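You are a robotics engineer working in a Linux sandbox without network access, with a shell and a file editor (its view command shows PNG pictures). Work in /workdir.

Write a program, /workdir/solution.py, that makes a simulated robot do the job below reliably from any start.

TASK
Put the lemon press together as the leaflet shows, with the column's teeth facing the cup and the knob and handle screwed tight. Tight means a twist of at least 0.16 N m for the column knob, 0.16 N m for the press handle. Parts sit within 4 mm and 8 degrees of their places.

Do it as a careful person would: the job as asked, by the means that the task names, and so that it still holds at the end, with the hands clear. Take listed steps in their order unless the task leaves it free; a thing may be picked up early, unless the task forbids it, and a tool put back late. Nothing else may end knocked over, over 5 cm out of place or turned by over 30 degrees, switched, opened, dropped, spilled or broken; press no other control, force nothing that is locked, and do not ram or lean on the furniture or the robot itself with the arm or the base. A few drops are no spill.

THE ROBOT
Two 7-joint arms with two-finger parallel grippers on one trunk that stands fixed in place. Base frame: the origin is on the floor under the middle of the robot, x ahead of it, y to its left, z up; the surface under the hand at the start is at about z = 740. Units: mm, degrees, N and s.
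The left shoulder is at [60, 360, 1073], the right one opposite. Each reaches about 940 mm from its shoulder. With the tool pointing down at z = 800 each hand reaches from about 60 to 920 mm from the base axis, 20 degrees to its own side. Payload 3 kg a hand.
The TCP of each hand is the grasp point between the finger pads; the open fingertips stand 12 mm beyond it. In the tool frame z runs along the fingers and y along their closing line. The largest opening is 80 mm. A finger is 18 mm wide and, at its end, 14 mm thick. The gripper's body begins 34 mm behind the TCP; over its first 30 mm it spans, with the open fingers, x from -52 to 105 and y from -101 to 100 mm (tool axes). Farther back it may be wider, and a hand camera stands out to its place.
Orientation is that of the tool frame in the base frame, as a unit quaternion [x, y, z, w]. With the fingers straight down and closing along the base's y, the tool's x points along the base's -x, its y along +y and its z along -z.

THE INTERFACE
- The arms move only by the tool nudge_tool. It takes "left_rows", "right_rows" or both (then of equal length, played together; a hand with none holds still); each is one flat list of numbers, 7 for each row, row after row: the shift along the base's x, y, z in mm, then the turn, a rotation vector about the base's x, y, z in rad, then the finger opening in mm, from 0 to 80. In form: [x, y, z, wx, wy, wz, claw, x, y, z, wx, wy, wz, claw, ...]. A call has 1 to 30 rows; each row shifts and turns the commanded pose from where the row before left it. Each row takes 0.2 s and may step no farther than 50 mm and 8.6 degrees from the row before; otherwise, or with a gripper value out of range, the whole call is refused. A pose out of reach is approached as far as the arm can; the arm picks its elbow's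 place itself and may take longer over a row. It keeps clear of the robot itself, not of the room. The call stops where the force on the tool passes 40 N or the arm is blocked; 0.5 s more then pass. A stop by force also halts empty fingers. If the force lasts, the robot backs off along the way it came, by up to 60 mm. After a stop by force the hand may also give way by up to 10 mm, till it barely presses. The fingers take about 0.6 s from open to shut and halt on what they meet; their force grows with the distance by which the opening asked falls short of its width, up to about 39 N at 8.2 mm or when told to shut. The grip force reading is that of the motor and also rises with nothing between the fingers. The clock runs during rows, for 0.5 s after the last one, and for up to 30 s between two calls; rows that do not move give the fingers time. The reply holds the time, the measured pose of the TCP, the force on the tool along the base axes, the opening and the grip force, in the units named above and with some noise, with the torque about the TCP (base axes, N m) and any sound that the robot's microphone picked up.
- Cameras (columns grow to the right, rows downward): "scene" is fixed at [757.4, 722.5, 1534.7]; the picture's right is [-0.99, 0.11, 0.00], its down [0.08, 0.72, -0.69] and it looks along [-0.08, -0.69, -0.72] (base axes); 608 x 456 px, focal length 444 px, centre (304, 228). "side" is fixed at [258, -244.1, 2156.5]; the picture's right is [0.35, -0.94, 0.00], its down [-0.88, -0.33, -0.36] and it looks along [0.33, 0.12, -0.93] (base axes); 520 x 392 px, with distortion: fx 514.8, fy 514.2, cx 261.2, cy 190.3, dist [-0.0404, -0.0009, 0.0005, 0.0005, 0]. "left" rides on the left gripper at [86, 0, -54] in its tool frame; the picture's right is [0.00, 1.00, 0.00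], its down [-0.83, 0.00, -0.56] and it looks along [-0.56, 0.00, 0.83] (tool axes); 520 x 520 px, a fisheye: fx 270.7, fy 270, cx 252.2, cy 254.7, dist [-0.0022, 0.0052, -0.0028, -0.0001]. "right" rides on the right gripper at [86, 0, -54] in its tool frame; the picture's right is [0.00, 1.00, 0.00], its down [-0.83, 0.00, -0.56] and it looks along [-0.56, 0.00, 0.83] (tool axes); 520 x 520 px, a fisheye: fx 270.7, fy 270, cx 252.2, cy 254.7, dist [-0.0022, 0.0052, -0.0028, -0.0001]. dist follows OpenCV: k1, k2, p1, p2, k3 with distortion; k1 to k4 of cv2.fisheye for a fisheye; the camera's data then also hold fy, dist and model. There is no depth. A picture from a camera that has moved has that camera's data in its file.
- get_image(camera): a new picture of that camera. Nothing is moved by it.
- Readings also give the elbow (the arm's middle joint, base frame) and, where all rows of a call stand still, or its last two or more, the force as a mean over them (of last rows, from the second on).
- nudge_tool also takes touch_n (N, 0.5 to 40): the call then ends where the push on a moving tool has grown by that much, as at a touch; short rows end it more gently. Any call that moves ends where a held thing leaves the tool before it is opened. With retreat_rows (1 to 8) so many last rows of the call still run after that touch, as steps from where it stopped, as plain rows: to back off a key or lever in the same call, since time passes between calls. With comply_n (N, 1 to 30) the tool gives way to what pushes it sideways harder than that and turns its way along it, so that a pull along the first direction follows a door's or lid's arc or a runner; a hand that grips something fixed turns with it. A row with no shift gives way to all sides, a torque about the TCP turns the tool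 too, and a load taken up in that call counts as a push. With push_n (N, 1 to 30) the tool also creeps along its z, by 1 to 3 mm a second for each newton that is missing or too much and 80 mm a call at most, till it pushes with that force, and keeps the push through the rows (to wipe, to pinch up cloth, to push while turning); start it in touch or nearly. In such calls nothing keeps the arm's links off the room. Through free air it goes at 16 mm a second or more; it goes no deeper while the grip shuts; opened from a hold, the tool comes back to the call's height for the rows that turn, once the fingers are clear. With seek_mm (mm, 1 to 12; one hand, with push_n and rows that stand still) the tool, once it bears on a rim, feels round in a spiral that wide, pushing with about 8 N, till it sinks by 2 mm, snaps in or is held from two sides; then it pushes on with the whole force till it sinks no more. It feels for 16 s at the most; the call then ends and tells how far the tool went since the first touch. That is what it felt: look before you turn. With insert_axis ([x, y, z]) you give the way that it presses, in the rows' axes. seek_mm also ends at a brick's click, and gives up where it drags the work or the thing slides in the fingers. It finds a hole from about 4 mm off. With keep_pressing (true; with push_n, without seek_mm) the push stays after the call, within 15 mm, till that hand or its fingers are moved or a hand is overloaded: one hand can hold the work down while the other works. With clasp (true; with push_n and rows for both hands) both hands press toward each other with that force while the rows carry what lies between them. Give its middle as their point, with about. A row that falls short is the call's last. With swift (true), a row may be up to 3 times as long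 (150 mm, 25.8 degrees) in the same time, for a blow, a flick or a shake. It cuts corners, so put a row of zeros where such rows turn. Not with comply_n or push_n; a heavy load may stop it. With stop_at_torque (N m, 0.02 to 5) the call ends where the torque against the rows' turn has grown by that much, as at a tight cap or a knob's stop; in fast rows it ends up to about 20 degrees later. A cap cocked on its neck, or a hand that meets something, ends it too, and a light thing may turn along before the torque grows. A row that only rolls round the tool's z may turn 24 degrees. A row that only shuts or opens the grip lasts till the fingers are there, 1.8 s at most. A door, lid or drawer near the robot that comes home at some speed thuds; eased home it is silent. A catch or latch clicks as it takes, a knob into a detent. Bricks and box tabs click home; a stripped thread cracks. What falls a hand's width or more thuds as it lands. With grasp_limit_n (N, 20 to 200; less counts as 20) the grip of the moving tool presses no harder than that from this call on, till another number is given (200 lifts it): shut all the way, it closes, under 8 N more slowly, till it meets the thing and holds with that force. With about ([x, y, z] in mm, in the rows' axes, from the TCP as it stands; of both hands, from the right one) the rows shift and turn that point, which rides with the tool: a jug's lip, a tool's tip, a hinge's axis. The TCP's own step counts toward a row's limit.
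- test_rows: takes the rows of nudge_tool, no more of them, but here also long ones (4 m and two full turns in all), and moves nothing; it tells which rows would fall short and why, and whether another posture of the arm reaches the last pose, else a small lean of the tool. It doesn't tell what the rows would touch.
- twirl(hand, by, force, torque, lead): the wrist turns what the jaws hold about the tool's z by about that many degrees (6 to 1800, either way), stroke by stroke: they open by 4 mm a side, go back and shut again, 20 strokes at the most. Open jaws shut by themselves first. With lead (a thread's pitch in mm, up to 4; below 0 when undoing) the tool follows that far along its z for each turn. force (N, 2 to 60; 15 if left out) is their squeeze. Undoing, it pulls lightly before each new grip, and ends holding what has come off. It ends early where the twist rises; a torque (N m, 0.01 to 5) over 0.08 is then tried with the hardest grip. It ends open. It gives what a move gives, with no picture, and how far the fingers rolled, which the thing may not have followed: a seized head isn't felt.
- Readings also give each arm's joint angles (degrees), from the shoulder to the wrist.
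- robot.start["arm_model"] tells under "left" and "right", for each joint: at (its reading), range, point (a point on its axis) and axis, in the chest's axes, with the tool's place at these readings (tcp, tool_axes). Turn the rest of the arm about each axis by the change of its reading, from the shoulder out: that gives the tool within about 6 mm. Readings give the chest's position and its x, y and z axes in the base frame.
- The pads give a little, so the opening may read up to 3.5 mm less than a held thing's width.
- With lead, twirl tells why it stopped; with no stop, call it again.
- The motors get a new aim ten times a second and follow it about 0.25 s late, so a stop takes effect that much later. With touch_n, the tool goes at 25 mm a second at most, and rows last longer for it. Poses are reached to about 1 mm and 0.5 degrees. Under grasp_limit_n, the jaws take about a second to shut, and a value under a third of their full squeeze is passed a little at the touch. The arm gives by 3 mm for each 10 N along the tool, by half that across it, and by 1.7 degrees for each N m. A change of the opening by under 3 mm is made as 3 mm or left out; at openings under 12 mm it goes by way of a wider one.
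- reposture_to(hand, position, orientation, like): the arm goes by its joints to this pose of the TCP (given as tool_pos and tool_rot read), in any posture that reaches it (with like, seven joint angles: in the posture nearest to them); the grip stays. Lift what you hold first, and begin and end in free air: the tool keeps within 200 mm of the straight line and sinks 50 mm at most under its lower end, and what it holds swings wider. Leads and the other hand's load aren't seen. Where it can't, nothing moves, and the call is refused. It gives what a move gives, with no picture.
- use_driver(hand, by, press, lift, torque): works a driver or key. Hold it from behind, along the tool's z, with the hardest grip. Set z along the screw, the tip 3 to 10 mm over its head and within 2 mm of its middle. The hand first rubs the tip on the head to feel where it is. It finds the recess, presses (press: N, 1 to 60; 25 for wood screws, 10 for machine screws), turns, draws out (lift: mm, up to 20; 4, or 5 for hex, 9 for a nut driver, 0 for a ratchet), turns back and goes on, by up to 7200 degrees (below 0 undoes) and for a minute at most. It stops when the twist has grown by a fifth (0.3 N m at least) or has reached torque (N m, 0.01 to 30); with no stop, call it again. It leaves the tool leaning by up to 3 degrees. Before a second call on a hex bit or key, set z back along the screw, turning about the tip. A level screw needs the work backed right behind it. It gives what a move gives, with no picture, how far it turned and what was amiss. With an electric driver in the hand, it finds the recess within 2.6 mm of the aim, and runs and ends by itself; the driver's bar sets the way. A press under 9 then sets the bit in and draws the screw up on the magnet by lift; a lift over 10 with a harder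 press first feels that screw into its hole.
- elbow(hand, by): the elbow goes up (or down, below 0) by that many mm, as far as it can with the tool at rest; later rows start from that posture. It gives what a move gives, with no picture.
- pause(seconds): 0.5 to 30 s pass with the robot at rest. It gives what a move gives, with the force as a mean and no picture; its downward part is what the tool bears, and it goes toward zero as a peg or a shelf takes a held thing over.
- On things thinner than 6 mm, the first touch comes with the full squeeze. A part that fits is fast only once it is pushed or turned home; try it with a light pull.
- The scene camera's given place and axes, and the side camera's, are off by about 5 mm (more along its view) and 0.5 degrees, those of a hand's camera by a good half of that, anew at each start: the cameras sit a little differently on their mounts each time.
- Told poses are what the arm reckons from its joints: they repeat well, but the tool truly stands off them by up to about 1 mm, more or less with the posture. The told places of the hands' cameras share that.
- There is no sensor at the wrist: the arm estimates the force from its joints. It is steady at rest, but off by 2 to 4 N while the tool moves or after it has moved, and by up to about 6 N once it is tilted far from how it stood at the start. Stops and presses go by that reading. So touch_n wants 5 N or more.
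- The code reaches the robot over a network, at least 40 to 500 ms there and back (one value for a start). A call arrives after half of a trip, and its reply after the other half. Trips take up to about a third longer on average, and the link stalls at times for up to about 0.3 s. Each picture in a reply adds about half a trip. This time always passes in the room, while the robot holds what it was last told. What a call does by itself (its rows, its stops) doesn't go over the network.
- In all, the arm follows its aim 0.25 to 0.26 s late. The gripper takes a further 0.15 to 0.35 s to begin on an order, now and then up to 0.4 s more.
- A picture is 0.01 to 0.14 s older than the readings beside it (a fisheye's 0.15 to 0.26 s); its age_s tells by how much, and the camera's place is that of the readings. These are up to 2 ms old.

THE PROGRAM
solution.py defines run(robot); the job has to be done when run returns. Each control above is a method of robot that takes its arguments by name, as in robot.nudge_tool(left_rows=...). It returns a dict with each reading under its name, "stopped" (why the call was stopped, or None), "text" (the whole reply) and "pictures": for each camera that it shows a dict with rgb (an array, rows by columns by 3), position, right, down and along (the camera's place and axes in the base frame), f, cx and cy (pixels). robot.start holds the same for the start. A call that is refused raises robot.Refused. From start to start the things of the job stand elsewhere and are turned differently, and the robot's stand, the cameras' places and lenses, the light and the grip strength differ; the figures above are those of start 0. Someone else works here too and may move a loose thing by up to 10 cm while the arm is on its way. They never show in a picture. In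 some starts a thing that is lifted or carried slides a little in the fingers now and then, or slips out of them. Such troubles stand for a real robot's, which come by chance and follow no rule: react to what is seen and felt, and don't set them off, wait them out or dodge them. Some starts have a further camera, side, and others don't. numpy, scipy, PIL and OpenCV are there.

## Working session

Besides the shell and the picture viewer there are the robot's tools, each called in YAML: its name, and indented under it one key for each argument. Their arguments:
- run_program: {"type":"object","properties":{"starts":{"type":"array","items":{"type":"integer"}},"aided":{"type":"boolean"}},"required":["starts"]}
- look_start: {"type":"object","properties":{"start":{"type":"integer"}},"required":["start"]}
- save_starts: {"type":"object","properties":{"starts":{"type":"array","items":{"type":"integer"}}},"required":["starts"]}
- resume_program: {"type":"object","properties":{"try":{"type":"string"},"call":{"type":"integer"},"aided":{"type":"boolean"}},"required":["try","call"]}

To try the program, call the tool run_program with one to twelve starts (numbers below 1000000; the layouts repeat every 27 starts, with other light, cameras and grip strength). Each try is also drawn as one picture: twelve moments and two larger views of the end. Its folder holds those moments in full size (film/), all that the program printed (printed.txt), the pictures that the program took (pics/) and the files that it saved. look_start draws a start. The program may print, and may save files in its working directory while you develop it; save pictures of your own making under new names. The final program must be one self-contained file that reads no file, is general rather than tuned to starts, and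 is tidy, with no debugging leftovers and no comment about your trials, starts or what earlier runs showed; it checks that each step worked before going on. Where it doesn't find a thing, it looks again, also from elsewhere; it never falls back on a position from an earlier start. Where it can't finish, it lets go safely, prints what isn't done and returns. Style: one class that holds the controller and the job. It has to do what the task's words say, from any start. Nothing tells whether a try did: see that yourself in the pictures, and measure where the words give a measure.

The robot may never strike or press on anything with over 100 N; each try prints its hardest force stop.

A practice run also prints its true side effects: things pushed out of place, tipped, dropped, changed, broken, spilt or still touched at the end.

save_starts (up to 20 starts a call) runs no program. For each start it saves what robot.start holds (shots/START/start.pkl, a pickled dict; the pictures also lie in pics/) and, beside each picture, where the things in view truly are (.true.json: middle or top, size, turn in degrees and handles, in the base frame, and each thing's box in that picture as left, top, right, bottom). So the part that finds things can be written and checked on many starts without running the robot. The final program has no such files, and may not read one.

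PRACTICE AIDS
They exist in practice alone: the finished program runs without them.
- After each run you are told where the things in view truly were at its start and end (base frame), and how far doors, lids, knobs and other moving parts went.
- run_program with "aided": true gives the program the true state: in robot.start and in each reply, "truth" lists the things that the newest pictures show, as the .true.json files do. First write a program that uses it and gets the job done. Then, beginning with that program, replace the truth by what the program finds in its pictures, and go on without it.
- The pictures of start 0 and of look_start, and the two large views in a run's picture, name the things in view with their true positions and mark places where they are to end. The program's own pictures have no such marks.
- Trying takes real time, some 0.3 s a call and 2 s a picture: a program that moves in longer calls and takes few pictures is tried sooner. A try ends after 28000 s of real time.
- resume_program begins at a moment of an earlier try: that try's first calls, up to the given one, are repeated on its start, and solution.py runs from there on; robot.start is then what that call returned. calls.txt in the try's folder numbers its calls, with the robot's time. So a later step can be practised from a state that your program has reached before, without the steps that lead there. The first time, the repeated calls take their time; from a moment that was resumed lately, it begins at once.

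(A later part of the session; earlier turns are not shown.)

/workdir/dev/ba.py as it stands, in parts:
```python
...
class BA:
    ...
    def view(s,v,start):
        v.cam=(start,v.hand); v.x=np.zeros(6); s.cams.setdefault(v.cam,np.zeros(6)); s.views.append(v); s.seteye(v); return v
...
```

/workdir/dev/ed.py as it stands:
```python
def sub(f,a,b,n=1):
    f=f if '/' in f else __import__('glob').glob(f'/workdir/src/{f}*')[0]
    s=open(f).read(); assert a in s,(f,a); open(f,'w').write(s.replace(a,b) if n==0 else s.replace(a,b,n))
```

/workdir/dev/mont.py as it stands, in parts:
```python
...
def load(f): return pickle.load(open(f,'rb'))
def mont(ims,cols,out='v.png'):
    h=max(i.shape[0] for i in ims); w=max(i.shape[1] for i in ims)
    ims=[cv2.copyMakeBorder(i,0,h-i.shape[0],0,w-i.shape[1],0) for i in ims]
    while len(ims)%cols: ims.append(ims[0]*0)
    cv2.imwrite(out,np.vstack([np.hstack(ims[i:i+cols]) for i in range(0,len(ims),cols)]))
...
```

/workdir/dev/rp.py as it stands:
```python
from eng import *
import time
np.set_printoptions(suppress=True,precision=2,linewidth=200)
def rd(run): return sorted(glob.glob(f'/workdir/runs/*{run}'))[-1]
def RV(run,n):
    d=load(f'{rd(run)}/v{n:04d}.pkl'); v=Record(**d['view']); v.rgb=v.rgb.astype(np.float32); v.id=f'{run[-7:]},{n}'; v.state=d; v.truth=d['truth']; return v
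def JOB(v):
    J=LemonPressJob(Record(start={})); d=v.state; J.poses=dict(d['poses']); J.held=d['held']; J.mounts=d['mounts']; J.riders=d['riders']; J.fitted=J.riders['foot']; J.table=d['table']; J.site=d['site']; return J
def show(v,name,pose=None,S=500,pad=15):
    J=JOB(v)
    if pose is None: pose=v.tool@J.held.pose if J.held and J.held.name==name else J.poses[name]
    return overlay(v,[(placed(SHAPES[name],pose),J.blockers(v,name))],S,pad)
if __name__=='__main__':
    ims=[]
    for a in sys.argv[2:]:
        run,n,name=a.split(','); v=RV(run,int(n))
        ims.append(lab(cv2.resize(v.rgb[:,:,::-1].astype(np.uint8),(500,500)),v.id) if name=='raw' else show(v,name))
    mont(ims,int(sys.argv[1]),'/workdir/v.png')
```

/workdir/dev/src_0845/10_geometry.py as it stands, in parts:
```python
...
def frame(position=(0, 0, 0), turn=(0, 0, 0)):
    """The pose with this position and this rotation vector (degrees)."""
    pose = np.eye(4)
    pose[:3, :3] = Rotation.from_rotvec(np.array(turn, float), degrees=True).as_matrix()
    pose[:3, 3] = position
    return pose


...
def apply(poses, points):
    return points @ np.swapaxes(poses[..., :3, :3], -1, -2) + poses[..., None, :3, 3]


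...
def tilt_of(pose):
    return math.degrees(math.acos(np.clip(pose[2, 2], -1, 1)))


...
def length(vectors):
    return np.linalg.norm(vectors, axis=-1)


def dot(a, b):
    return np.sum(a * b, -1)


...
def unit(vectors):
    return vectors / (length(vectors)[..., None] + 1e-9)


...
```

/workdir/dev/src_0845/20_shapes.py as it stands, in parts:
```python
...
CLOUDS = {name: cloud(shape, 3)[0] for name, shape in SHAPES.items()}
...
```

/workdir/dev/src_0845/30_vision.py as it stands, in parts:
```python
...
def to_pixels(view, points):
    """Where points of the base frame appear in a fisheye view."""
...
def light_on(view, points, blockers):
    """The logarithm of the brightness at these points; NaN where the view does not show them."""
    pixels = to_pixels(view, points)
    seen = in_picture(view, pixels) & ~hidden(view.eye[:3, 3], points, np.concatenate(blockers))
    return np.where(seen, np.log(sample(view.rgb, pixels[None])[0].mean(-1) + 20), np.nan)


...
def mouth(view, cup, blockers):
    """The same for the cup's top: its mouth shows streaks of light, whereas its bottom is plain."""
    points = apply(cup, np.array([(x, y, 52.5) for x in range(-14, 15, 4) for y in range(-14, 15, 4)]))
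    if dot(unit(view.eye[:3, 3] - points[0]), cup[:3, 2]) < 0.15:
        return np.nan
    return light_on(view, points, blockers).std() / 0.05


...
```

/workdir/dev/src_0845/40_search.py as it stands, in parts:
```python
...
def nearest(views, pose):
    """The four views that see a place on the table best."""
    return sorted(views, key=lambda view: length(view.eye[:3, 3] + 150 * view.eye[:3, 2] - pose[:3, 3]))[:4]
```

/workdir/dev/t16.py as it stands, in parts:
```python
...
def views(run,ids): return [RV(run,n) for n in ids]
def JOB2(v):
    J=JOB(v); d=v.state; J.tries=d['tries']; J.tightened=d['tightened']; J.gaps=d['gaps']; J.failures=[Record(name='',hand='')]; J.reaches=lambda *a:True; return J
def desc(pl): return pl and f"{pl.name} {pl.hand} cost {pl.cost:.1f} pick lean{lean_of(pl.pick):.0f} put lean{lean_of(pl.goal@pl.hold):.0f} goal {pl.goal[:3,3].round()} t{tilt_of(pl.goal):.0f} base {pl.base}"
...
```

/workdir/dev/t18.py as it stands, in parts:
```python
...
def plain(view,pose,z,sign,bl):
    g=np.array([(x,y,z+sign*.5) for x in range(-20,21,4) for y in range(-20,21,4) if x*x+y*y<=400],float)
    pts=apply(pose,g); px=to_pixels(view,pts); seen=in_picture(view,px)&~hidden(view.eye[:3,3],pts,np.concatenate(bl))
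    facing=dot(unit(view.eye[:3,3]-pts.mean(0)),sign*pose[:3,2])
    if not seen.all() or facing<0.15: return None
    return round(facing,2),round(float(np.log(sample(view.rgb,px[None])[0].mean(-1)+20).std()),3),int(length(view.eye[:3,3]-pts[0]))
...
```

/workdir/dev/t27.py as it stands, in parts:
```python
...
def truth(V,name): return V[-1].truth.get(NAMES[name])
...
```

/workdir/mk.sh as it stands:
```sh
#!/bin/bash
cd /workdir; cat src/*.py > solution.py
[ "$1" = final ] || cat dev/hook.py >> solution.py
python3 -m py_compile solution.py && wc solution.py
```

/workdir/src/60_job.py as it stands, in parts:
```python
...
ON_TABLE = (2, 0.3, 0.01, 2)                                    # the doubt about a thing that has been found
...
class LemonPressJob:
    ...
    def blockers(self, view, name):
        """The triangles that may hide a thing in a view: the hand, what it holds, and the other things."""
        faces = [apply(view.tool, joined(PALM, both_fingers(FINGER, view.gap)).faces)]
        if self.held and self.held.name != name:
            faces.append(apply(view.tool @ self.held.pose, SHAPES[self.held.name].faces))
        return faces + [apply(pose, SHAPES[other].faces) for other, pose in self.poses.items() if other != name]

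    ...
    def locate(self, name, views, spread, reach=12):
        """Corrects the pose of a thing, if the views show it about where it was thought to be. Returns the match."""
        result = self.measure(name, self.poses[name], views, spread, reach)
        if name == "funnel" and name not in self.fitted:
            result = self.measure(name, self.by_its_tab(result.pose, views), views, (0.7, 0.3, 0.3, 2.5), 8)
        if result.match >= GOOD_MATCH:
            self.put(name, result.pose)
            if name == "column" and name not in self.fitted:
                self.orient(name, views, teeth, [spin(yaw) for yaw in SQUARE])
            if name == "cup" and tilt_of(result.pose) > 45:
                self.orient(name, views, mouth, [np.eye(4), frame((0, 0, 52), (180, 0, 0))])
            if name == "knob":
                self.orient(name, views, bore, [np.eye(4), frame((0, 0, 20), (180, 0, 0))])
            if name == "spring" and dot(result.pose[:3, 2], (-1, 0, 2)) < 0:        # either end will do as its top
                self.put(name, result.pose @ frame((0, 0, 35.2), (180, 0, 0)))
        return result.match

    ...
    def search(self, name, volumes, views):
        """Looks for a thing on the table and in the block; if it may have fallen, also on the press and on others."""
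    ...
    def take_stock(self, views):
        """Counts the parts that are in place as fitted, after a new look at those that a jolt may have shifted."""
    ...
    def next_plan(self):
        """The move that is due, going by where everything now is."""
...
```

```bash
cd /workdir/dev && export OMP_NUM_THREADS=1 && cat > t78.py <<'E'
from t16 import *
import pickle
out=[]
for d in sorted(glob.glob('/workdir/runs/*')):
    if not os.path.exists(d+'/log.txt'): continue
    txt=open(d+'/log.txt').read()
    if not re.search(r'cup.*(slipped|not where)',txt) and not re.search(r'(search|locate) cup.*truetilt [2-9]\d|(search|locate) cup.*truetilt 1\d\d',txt): continue
    rows=[]
    for f in sorted(glob.glob(d+'/v*.pkl')):
        s=load(f); t=s['truth'].get('juice cup')
        if t and t['tilt']>45:
            p=s['poses'].get('cup')
            rows.append((int(f[-8:-4]),t['tilt'],t['yaw'],t['centre'],None if p is None else p[:3,2].round(2), bool(s['held'])))
    if rows:
        print(d,len(rows)); 
        last=None
        for r in rows:
            key=(r[1],str(r[4]),r[5])
            if key!=last: print('   ',r)
            last=key
E
python3 t78.py 2>&1 | cut -c1-170 | head -120
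```

```text
/workdir/runs/021_start38 49
    (101, 89, 90.0, [840.0, 519.0, 768.0], None, True)
    (108, 89, 90.0, [840.0, 519.0, 768.0], array([ 0.04, -0.04,  1.  ]), False)
    (114, 89, 90.0, [840.0, 519.0, 768.0], None, False)
    (136, 89, 90.0, [840.0, 519.0, 768.0], array([0., 0., 1.]), False)
    (140, 89, 90.0, [840.0, 519.0, 768.0], None, False)
    (162, 89, 90.0, [840.0, 519.0, 768.0], array([0., 0., 1.]), False)
    (166, 89, 90.0, [840.0, 519.0, 768.0], None, False)
    (188, 89, 90.0, [840.0, 519.0, 768.0], array([ 0., -0.,  1.]), False)
    (192, 89, 90.0, [840.0, 519.0, 768.0], None, False)
    (214, 89, 90.0, [840.0, 519.0, 768.0], array([-0., -0.,  1.]), False)
    (218, 89, 90.0, [840.0, 519.0, 768.0], None, False)
    (240, 89, 90.0, [840.0, 519.0, 768.0], array([0., 0., 1.]), False)
/workdir/runs/031_start38 24
    (100, 91, -98.0, [545.0, -2.0, 767.0], None, False)
/workdir/runs/040_start55 11
    (84, 89, 30.0, [690.0, 475.0, 768.0], None, False)
    (105, 89, 30.0, [690.0, 475.0, 768.0], array([-0.5 ,  0.86,  0.01]), False)
    (111, 89, 30.0, [690.0, 475.0, 790.0], None, True)
/workdir/runs/043_start82 11
    (101, 74, 69.0, [637.0, 317.0, 773.0], None, False)
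    (122, 74, 69.0, [637.0, 317.0, 773.0], array([-0.69,  0.67,  0.27]), False)
    (129, 74, 69.0, [638.0, 317.0, 795.0], None, True)
/workdir/runs/049_start101 11
    (96, 89, 11.0, [634.0, 359.0, 768.0], None, False)
    (117, 89, 11.0, [634.0, 359.0, 768.0], array([ 0.15, -0.99,  0.02]), False)
    (125, 89, 11.0, [634.0, 359.0, 790.0], None, True)
/workdir/runs/049_start98 11
    (69, 89, -136.0, [597.0, 422.0, 768.0], None, False)
    (90, 89, -136.0, [597.0, 422.0, 768.0], array([-0.69,  0.72,  0.02]), False)
    (98, 89, -135.0, [596.0, 421.0, 789.0], None, True)
/workdir/runs/050_start116 11
    (97, 89, 25.0, [778.0, 506.0, 768.0], None, False)
    (118, 89, 25.0, [778.0, 506.0, 768.0], array([-0.44,  0.9 ,  0.03]), False)
    (128, 89, 25.0, [779.0, 506.0, 789.0], None, True)
/workdir/runs/051_start126 149
    (70, 89, 109.0, [863.0, 530.0, 768.0], None, False)
    (94, 89, 109.0, [863.0, 530.0, 768.0], array([-0.94, -0.34, -0.03]), False)
    (101, 89, 109.0, [863.0, 529.0, 789.0], None, True)
    (104, 177, -124.0, [707.0, 134.0, 864.0], None, True)
    (106, 176, -124.0, [607.0, 133.0, 828.0], None, True)
    (109, 177, -124.0, [656.0, 135.0, 802.0], None, True)
    (121, 175, -124.0, [658.0, 138.0, 780.0], array([0., 0., 1.]), False)
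    (135, 175, -124.0, [658.0, 138.0, 780.0], array([0.06, 0.07, 1.  ]), False)
    (141, 175, -124.0, [658.0, 138.0, 780.0], array([0.06, 0.07, 1.  ]), True)
    (158, 175, -124.0, [658.0, 138.0, 780.0], array([0.06, 0.07, 1.  ]), False)
    (177, 175, -124.0, [658.0, 138.0, 780.0], array([0.06, 0.07, 1.  ]), True)
    (195, 175, -124.0, [658.0, 138.0, 780.0], array([0.06, 0.07, 1.  ]), False)
    (217, 175, -124.0, [658.0, 138.0, 780.0], array([0.06, 0.07, 1.  ]), True)
    (236, 175, -124.0, [658.0, 138.0, 780.0], array([0.06, 0.07, 1.  ]), False)
    (266, 175, -124.0, [658.0, 138.0, 780.0], array([0.06, 0.07, 1.  ]), True)
    (277, 175, -124.0, [658.0, 138.0, 780.0], array([0.06, 0.07, 1.  ]), False)
    (316, 175, -124.0, [658.0, 138.0, 780.0], array([0.06, 0.07, 1.  ]), True)
    (332, 175, -124.0, [658.0, 138.0, 780.0], array([0.06, 0.07, 1.  ]), False)
    (371, 175, -124.0, [658.0, 138.0, 780.0], array([0.06, 0.07, 1.  ]), True)
    (388, 175, -124.0, [658.0, 138.0, 780.0], array([0.06, 0.07, 1.  ]), False)
    (410, 175, -124.0, [658.0, 138.0, 780.0], array([0.06, 0.07, 1.  ]), True)
    (423, 175, -124.0, [658.0, 138.0, 780.0], array([0.06, 0.07, 1.  ]), False)
    (438, 175, -124.0, [658.0, 138.0, 780.0], array([0.06, 0.07, 1.  ]), True)
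    (456, 175, -124.0, [658.0, 138.0, 780.0], array([0.06, 0.07, 1.  ]), False)
    (480, 175, -124.0, [658.0, 138.0, 780.0], array([0.06, 0.07, 1.  ]), True)
    (496, 175, -124.0, [658.0, 138.0, 780.0], array([0.06, 0.07, 1.  ]), False)
/workdir/runs/053_start154 107
    (103, 89, -70.0, [815.0, 123.0, 768.0], None, False)
    (129, 89, -70.0, [815.0, 123.0, 768.0], array([-0.98, -0.21, -0.03]), False)
    (137, 89, -71.0, [815.0, 123.0, 789.0], None, True)
    (140, 176, -51.0, [742.0, 137.0, 911.0], None, True)
    (142, 177, -51.0, [655.0, 87.0, 855.0], None, True)
    (145, 176, -51.0, [698.0, 112.0, 800.0], None, True)
    (155, 174, -50.0, [698.0, 116.0, 781.0], array([-0.,  0.,  1.]), False)
    (170, 174, -50.0, [698.0, 116.0, 781.0], array([-0.01,  0.08,  1.  ]), False)
    (177, 174, -50.0, [698.0, 116.0, 781.0], array([-0.01,  0.08,  1.  ]), True)
    (196, 174, -50.0, [698.0, 116.0, 781.0], array([-0.01,  0.07,  1.  ]), False)
    (218, 174, -50.0, [698.0, 116.0, 781.0], array([-0.01,  0.07,  1.  ]), True)
    (237, 175, -50.0, [698.0, 116.0, 781.0], array([-0.01,  0.07,  1.  ]), False)
    (261, 175, -50.0, [698.0, 116.0, 781.0], array([-0.01,  0.07,  1.  ]), True)
    (282, 175, -50.0, [698.0, 116.0, 781.0], array([-0.01,  0.07,  1.  ]), False)
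    (304, 175, -50.0, [698.0, 116.0, 781.0], array([-0.01,  0.07,  1.  ]), True)
    (323, 175, -50.0, [698.0, 116.0, 781.0], array([-0.01,  0.07,  1.  ]), False)
    (344, 175, -50.0, [698.0, 116.0, 781.0], array([-0.01,  0.07,  1.  ]), True)
    (363, 175, -50.0, [698.0, 116.0, 781.0], array([-0.01,  0.07,  1.  ]), False)
    (390, 175, -50.0, [698.0, 116.0, 781.0], array([-0.01,  0.07,  1.  ]), True)
    (409, 175, -50.0, [698.0, 116.0, 780.0], array([-0.01,  0.07,  1.  ]), False)
    (434, 175, -50.0, [698.0, 116.0, 780.0], array([-0.01,  0.07,  1.  ]), True)
    (614, 175, -50.0, [699.0, 116.0, 780.0], array([-0.01,  0.07,  1.  ]), False)
    (633, 175, -50.0, [699.0, 116.0, 780.0], array([-0.01,  0.07,  1.  ]), True)
    (762, 175, -50.0, [699.0, 116.0, 780.0], array([-0.01,  0.07,  1.  ]), False)
```

```bash
cd /workdir/dev && export OMP_NUM_THREADS=1 && cat > t79.py <<'E'
from t16 import *
import pickle
flip=frame((0,0,52),(180,0,0))
CASES=[('040_start55',84,105,111,0),('043_start82',101,122,129,0),('049_start101',96,117,125,0),('049_start98',69,90,98,0),('050_start116',97,118,128,0),('051_start126',70,94,101,1),('053_start154',103,129,137,1)]
data=[]
for run,a,b,c,f in CASES:
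    ids=[int(x[-8:-4]) for x in sorted(glob.glob(rd(run)+'/v*.pkl'))]
    far=[RV(run,i) for i in ids if a<=i<b]; near=[RV(run,i) for i in ids if b<=i<c]; held=RV(run,c)
    J=JOB2(near[-1]); p=J.poses['cup']@(flip if f else np.eye(4))
    data.append(dict(run=run,far=far,near=near,held=held,J=J,p=p))
if __name__=='__main__':
    ims=[]
    for d in data:
        p=d['p']; J=d['J']
        for v in list(nearest(d['far'],p))+d['near'][-1:]:
            px=to_pixels(v,apply(p,CLOUDS['cup'])); lo,hi=px.min(0)-8,px.max(0)+8; S=250; k=S/max(hi-lo); c=(lo+hi)/2
            im=cv2.warpAffine(np.ascontiguousarray(v.rgb[:,:,::-1]).astype(np.uint8),np.array([[k,0,S/2-k*c[0]],[0,k,S/2-k*c[1]]]),(S,S),flags=cv2.INTER_CUBIC)
            ms=[mouth(v,q,J.blockers(v,'cup')) for q in (p,p@flip)]
            ims.append(lab(im,f'{v.id} T{ms[0]:.1f} B{ms[1]:.1f}'))
    mont(ims,5,'/workdir/v.png')
E
python3 t79.py; cat /workdir/src/40_search.py | grep -n "def nearest" -A8
```

```text
101:def nearest(views, pose):
102-    """The four views that see a place on the table best."""
103-    return sorted(views, key=lambda view: length(view.eye[:3, 3] + 150 * view.eye[:3, 2] - pose[:3, 3]))[:4]
```

View /workdir/v.png

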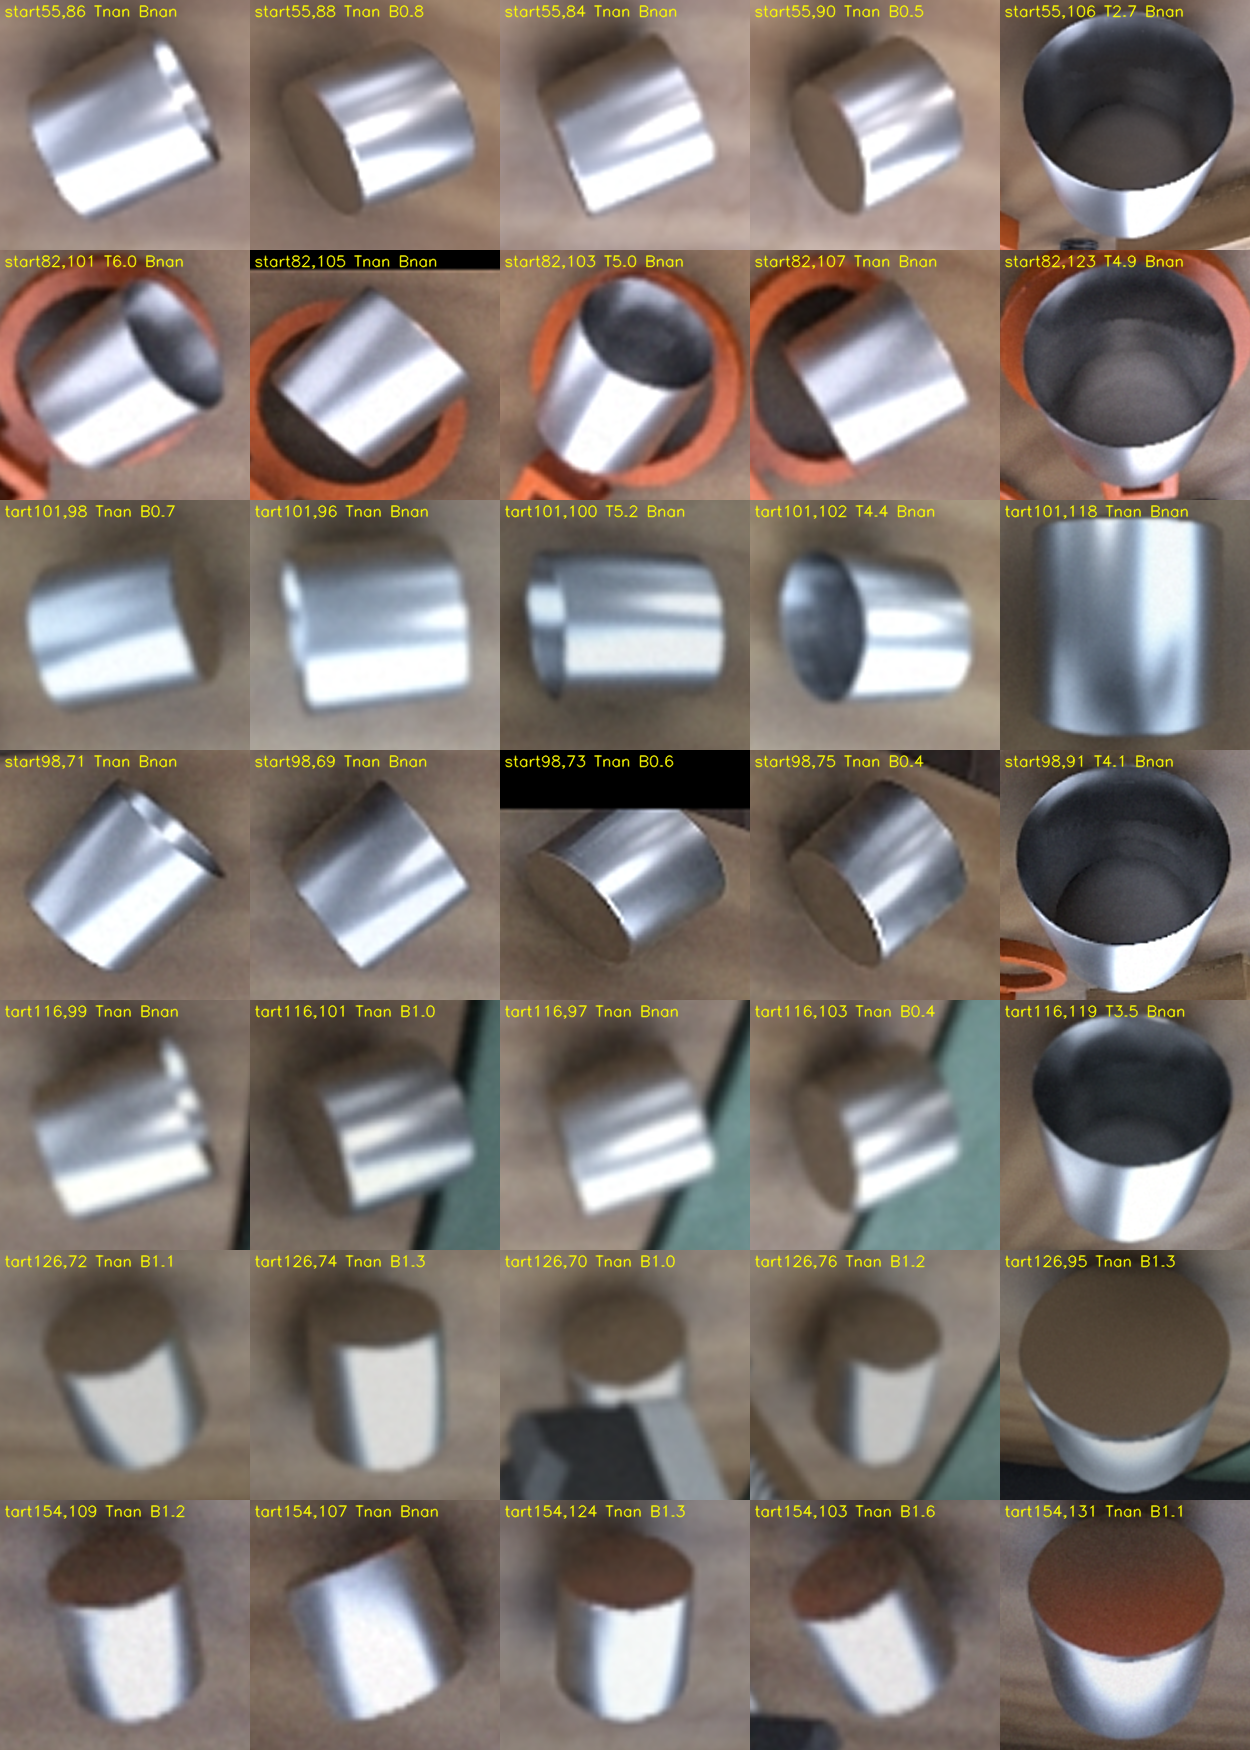

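```bash
cd /workdir/dev && export OMP_NUM_THREADS=1 && cat > t80.py <<'E'
from t79 import *
def stats(view,cup,blockers,R=18,step=4):
    xy=np.array([(x,y) for x in np.arange(-R,R+.1,step) for y in np.arange(-R,R+.1,step) if x*x+y*y<=(R+2)**2])
    points=apply(cup,np.c_[xy,0*xy[:,0]+52.5])
    c=dot(unit(view.eye[:3,3]-points.mean(0)),cup[:3,2])
    if c<0.15: return None
    l=light_on(view,points,blockers)
    if np.isnan(l).any(): return None
    A=np.c_[xy,1+0*l]; r=l-A@np.linalg.lstsq(A,l,rcond=None)[0]
    B=np.c_[A,xy**2,xy[:,0]*xy[:,1]]; r2=l-B@np.linalg.lstsq(B,l,rcond=None)[0]
    return c,l.std(),r.std(),r2.std()
res=dict(lyT=[],lyB=[],upT=[],upB=[])
for d in data:
    p=d['p']; J=d['J']
    for v in list(nearest(d['far'],p))+d['near']:
        for k,q in (('lyT',p),('lyB',p@flip)):
            s=stats(v,q,J.blockers(v,'cup'))
            if s: res[k].append((*s,v.id))
def scan(run,key,lo,hi):
    for f in sorted(glob.glob(rd(run)+'/v*.pkl')):
        n=int(f[-8:-4])
        if not lo<=n<=hi: continue
        v=RV(run,n); J=JOB(v); t=v.truth.get('juice cup')
        if 'cup' not in J.poses or not t or length(J.poses['cup'][:2,3]-t['centre'][:2])>7 or length(v.eye[:3,3]-J.poses['cup'][:3,3])>420: continue
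        if (key=='upT')!=(t['tilt']<10): continue
        s=stats(v,J.poses['cup'],J.blockers(v,'cup'))
        if s: res[key].append((*s,v.id))
scan('051_start126','upB',110,260); scan('053_start154','upB',146,260)
for r in list(range(144,154))+[155]: scan(f'053_start{r}','upT',0,150)
for r in range(120,126): scan(f'051_start{r}','upT',0,150)
for k,L in res.items():
    a=np.array([x[:4] for x in L]); print(k,len(a))
    for j,n in ((1,'std'),(2,'lin'),(3,'quad')): print('  ',n,np.percentile(a[:,j],[0,2,10,50,90,98,100]).round(3).tolist())
print(sorted([(round(x[2],3),round(x[0],2),x[4]) for x in res['upT']])[:12])
print(sorted([(round(x[2],3),round(x[0],2),x[4]) for x in res['upB']])[-12:])
E
python3 t80.py
```

```text
lyT 12
   std [0.143, 0.144, 0.153, 0.223, 0.276, 0.299, 0.305]
   lin [0.103, 0.109, 0.133, 0.156, 0.182, 0.229, 0.242]
   quad [0.066, 0.072, 0.095, 0.109, 0.139, 0.196, 0.212]
lyB 17
   std [0.028, 0.028, 0.031, 0.063, 0.072, 0.079, 0.081]
   lin [0.014, 0.015, 0.016, 0.019, 0.024, 0.031, 0.034]
   quad [0.007, 0.007, 0.01, 0.013, 0.022, 0.027, 0.03]
upT 205
   std [0.065, 0.073, 0.084, 0.13, 0.192, 0.26, 0.276]
   lin [0.056, 0.062, 0.078, 0.109, 0.145, 0.188, 0.22]
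   quad [0.037, 0.044, 0.049, 0.08, 0.112, 0.131, 0.191]
upB 30
   std [0.003, 0.003, 0.003, 0.05, 0.099, 0.116, 0.126]
   lin [0.003, 0.003, 0.003, 0.011, 0.025, 0.031, 0.033]
   quad [0.003, 0.003, 0.003, 0.008, 0.013, 0.026, 0.031]
[(np.float64(0.056), np.float64(0.71), 'tart123,133'), (np.float64(0.058), np.float64(0.75), 'tart123,135'), (np.float64(0.059), np.float64(0.74), 'tart122,86'), (np.float64(0.06), np.float64(0.73), 'tart125,85'), (np.float64(0.062), np.float64(0.75), 'tart151,127'), (np.float64(0.063), np.float64(0.74), 'tart145,115'), (np.float64(0.064), np.float64(0.73), 'tart125,123'), (np.float64(0.065), np.float64(0.74), 'tart149,83'), (np.float64(0.066), np.float64(0.74), 'tart124,147'), (np.float64(0.068), np.float64(0.73), 'tart152,86'), (np.float64(0.068), np.float64(0.74), 'tart144,115'), (np.float64(0.069), np.float64(0.74), 'tart122,124')]
[(np.float64(0.014), np.float64(0.96), 'tart154,221'), (np.float64(0.015), np.float64(0.83), 'tart126,146'), (np.float64(0.016), np.float64(0.9), 'tart154,224'), (np.float64(0.016), np.float64(0.91), 'tart154,196'), (np.float64(0.018), np.float64(0.79), 'tart154,198'), (np.float64(0.018), np.float64(0.82), 'tart126,160'), (np.float64(0.018), np.float64(0.94), 'tart126,158'), (np.float64(0.02), np.float64(0.79), 'tart126,162'), (np.float64(0.025), np.float64(0.84), 'tart126,195'), (np.float64(0.027), np.float64(0.66), 'tart126,130'), (np.float64(0.03), np.float64(0.79), 'tart154,200'), (np.float64(0.033), np.float64(0.66), 'tart154,165')]
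```

```bash
cd /workdir/dev && export OMP_NUM_THREADS=1 && python3 - <<'E'
from ed import *
sub('30','''whereas its bottom is plain."""
    points = apply(cup, np.array([(x, y, 52.5) for x in range(-14, 15, 4) for y in range(-14, 15, 4)]))
    if dot(unit(view.eye[:3, 3] - points[0]), cup[:3, 2]) < 0.15:
        return np.nan
    return light_on(view, points, blockers).std() / 0.05
''','''whereas its bottom is evenly shaded."""
    spots = np.array([(x, y, 0) for x in range(-18, 19, 4) for y in range(-18, 19, 4) if math.hypot(x, y) <= 20])
    points = apply(cup, spots + (0, 0, 52.5))
    if dot(unit(view.eye[:3, 3] - points.mean(0)), cup[:3, 2]) < 0.15:
        return np.nan
    light = light_on(view, points, blockers)
    return np.std(light - spots @ np.linalg.pinv(spots) @ light) / 0.045
''')
sub('60','''if name == "cup" and tilt_of(result.pose) > 45:''','''if name == "cup" and self.failures:''')
E
cat > t81.py <<'E'
from t79 import *
for d in data:
    J=JOB2(d['near'][-1]); out=[]
    for start in (d['p'],d['p']@flip):
        for V in (nearest(d['far'],d['p']),d['near'][-1:]):
            J.poses['cup']=start; J.locate('cup',V,ON_TABLE,4); out.append(round(float(dot(J.poses['cup'][:3,2],d['p'][:3,2])),2))
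    print(d['run'],out)
for run,ids in (('051_start126',[121,123,126,128,130]),('053_start154',[155,157,160,162,165])):
    ids=[i for i in [int(x[-8:-4]) for x in sorted(glob.glob(rd(run)+'/v*.pkl'))] if ids[0]<=i<=ids[-1]+1]
    V=views(run,ids); J=JOB2(V[-1]); print(ids,J.locate('cup',V,(1.5,1.5,2,2),16),tilt_of(J.poses['cup'])); J.take_stock(V); print(J.fitted.keys(), desc(J.next_plan()))
E
python3 t81.py
```

```text
040_start55 [1.0, 1.0, 1.0, 1.0]
043_start82 [1.0, 1.0, 1.0, 1.0]
049_start101 [1.0, 1.0, 1.0, -1.0]
049_start98 [1.0, 1.0, 1.0, 1.0]
050_start116 [1.0, 1.0, 1.0, 1.0]
051_start126 [1.0, 1.0, 1.0, 1.0]
053_start154 [1.0, 1.0, 1.0, 1.0]
[121, 123, 126, 128, 130] 0.6368857396437986 174.67457908410128
dict_keys([]) cup left cost 22.2 pick lean39 put lean41 goal [678. 475. 780.] t105 base None
[155, 157, 161, 163, 165] 0.6052359576801476 175.57788066041252
dict_keys([]) cup left cost 25.0 pick lean28 put lean51 goal [650. 487. 780.] t105 base None
```

```bash
cd /workdir && cat runs/052_start143/printed.txt | head -20; ls runs/052_start143 runs/052_start143/film; ls runs/052_start143/pics | wc -l; ls runs/052_start143/pics | grep png | sed -n 1,60p | tr '\n' ' '; cat dev/t76.py
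```

```text
Looking again: the cup slipped out of the fingers.
The press is put together.
runs/052_start143:
calls.txt
film
film.png
pics
printed.txt
solution.py

runs/052_start143/film:
00_0s.png
01_68s.png
02_105s.png
03_150s.png
04_212s.png
05_290s.png
06_458s.png
07_631s.png
08_826s.png
09_965s.png
10_1128s.png
11_1290s.png
276
000_left.png 000_right.png 000_scene.png 000_side.png 004_left.png 007_left.png 010_left.png 012_left.png 017_right.png 019_right.png 022_right.png 024_right.png 032_left.png 033_left.png 040_left.png 043_left.png 047_left.png 055_left.png 057_left.png 064_left.png 065_left.png 075_left.png 088_left.png 091_left.png 093_left.png 095_left.png 100_right.png 102_right.png 104_right.png 107_right.png 114_left.png 115_left.png 121_left.png 124_left.png 127_left.png 130_left.png 140_left.png 142_left.png 145_left.png 147_left.png 149_left.png 155_left.png 156_left.png 166_left.png 169_left.png 171_left.png 174_left.png 185_left.png 187_left.png 189_left.png 191_left.png 193_left.png 199_left.png 201_left.png 211_left.png 214_left.png 216_left.png 218_left.png 228_left.png 230_left.png from rp import *
for d in sorted(sum([glob.glob(f'/workdir/runs/{p}*') for p in sys.argv[1:]],[])):
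    fs=sorted(glob.glob(d+'/v*.pkl'))
    if not fs: continue
    t=load(fs[-1])['truth']; done='put together' in open(d+'/printed.txt').read()
    if not t or not done: continue
    bad=[f"{k} tilt {t[NAMES[k]]['tilt']}" for k in STEPS if t[NAMES[k]]['tilt']>4]
    bad+=[f"{k} yaw {wrapped(t[NAMES[k]]['yaw']-t[NAMES['foot']]['yaw'])}" for k in ('column','arm','funnel','head') if abs(wrapped(t[NAMES[k]]['yaw']-t[NAMES['foot']]['yaw']))>4]
    if bad: print(d[-12:],bad)
```

```bash
cd /workdir/runs/052_start143/pics && python3 -c "
import cv2,numpy as np
ims=[cv2.imread(f'{n}_left.png') for n in (121,140,142,145,147,149)]
cv2.imwrite('/workdir/v.png',np.vstack([np.hstack(ims[:3]),np.hstack(ims[3:])]))"; cd /workdir; ./mk.sh
```

```text
 1705 10845 91639 solution.py
```

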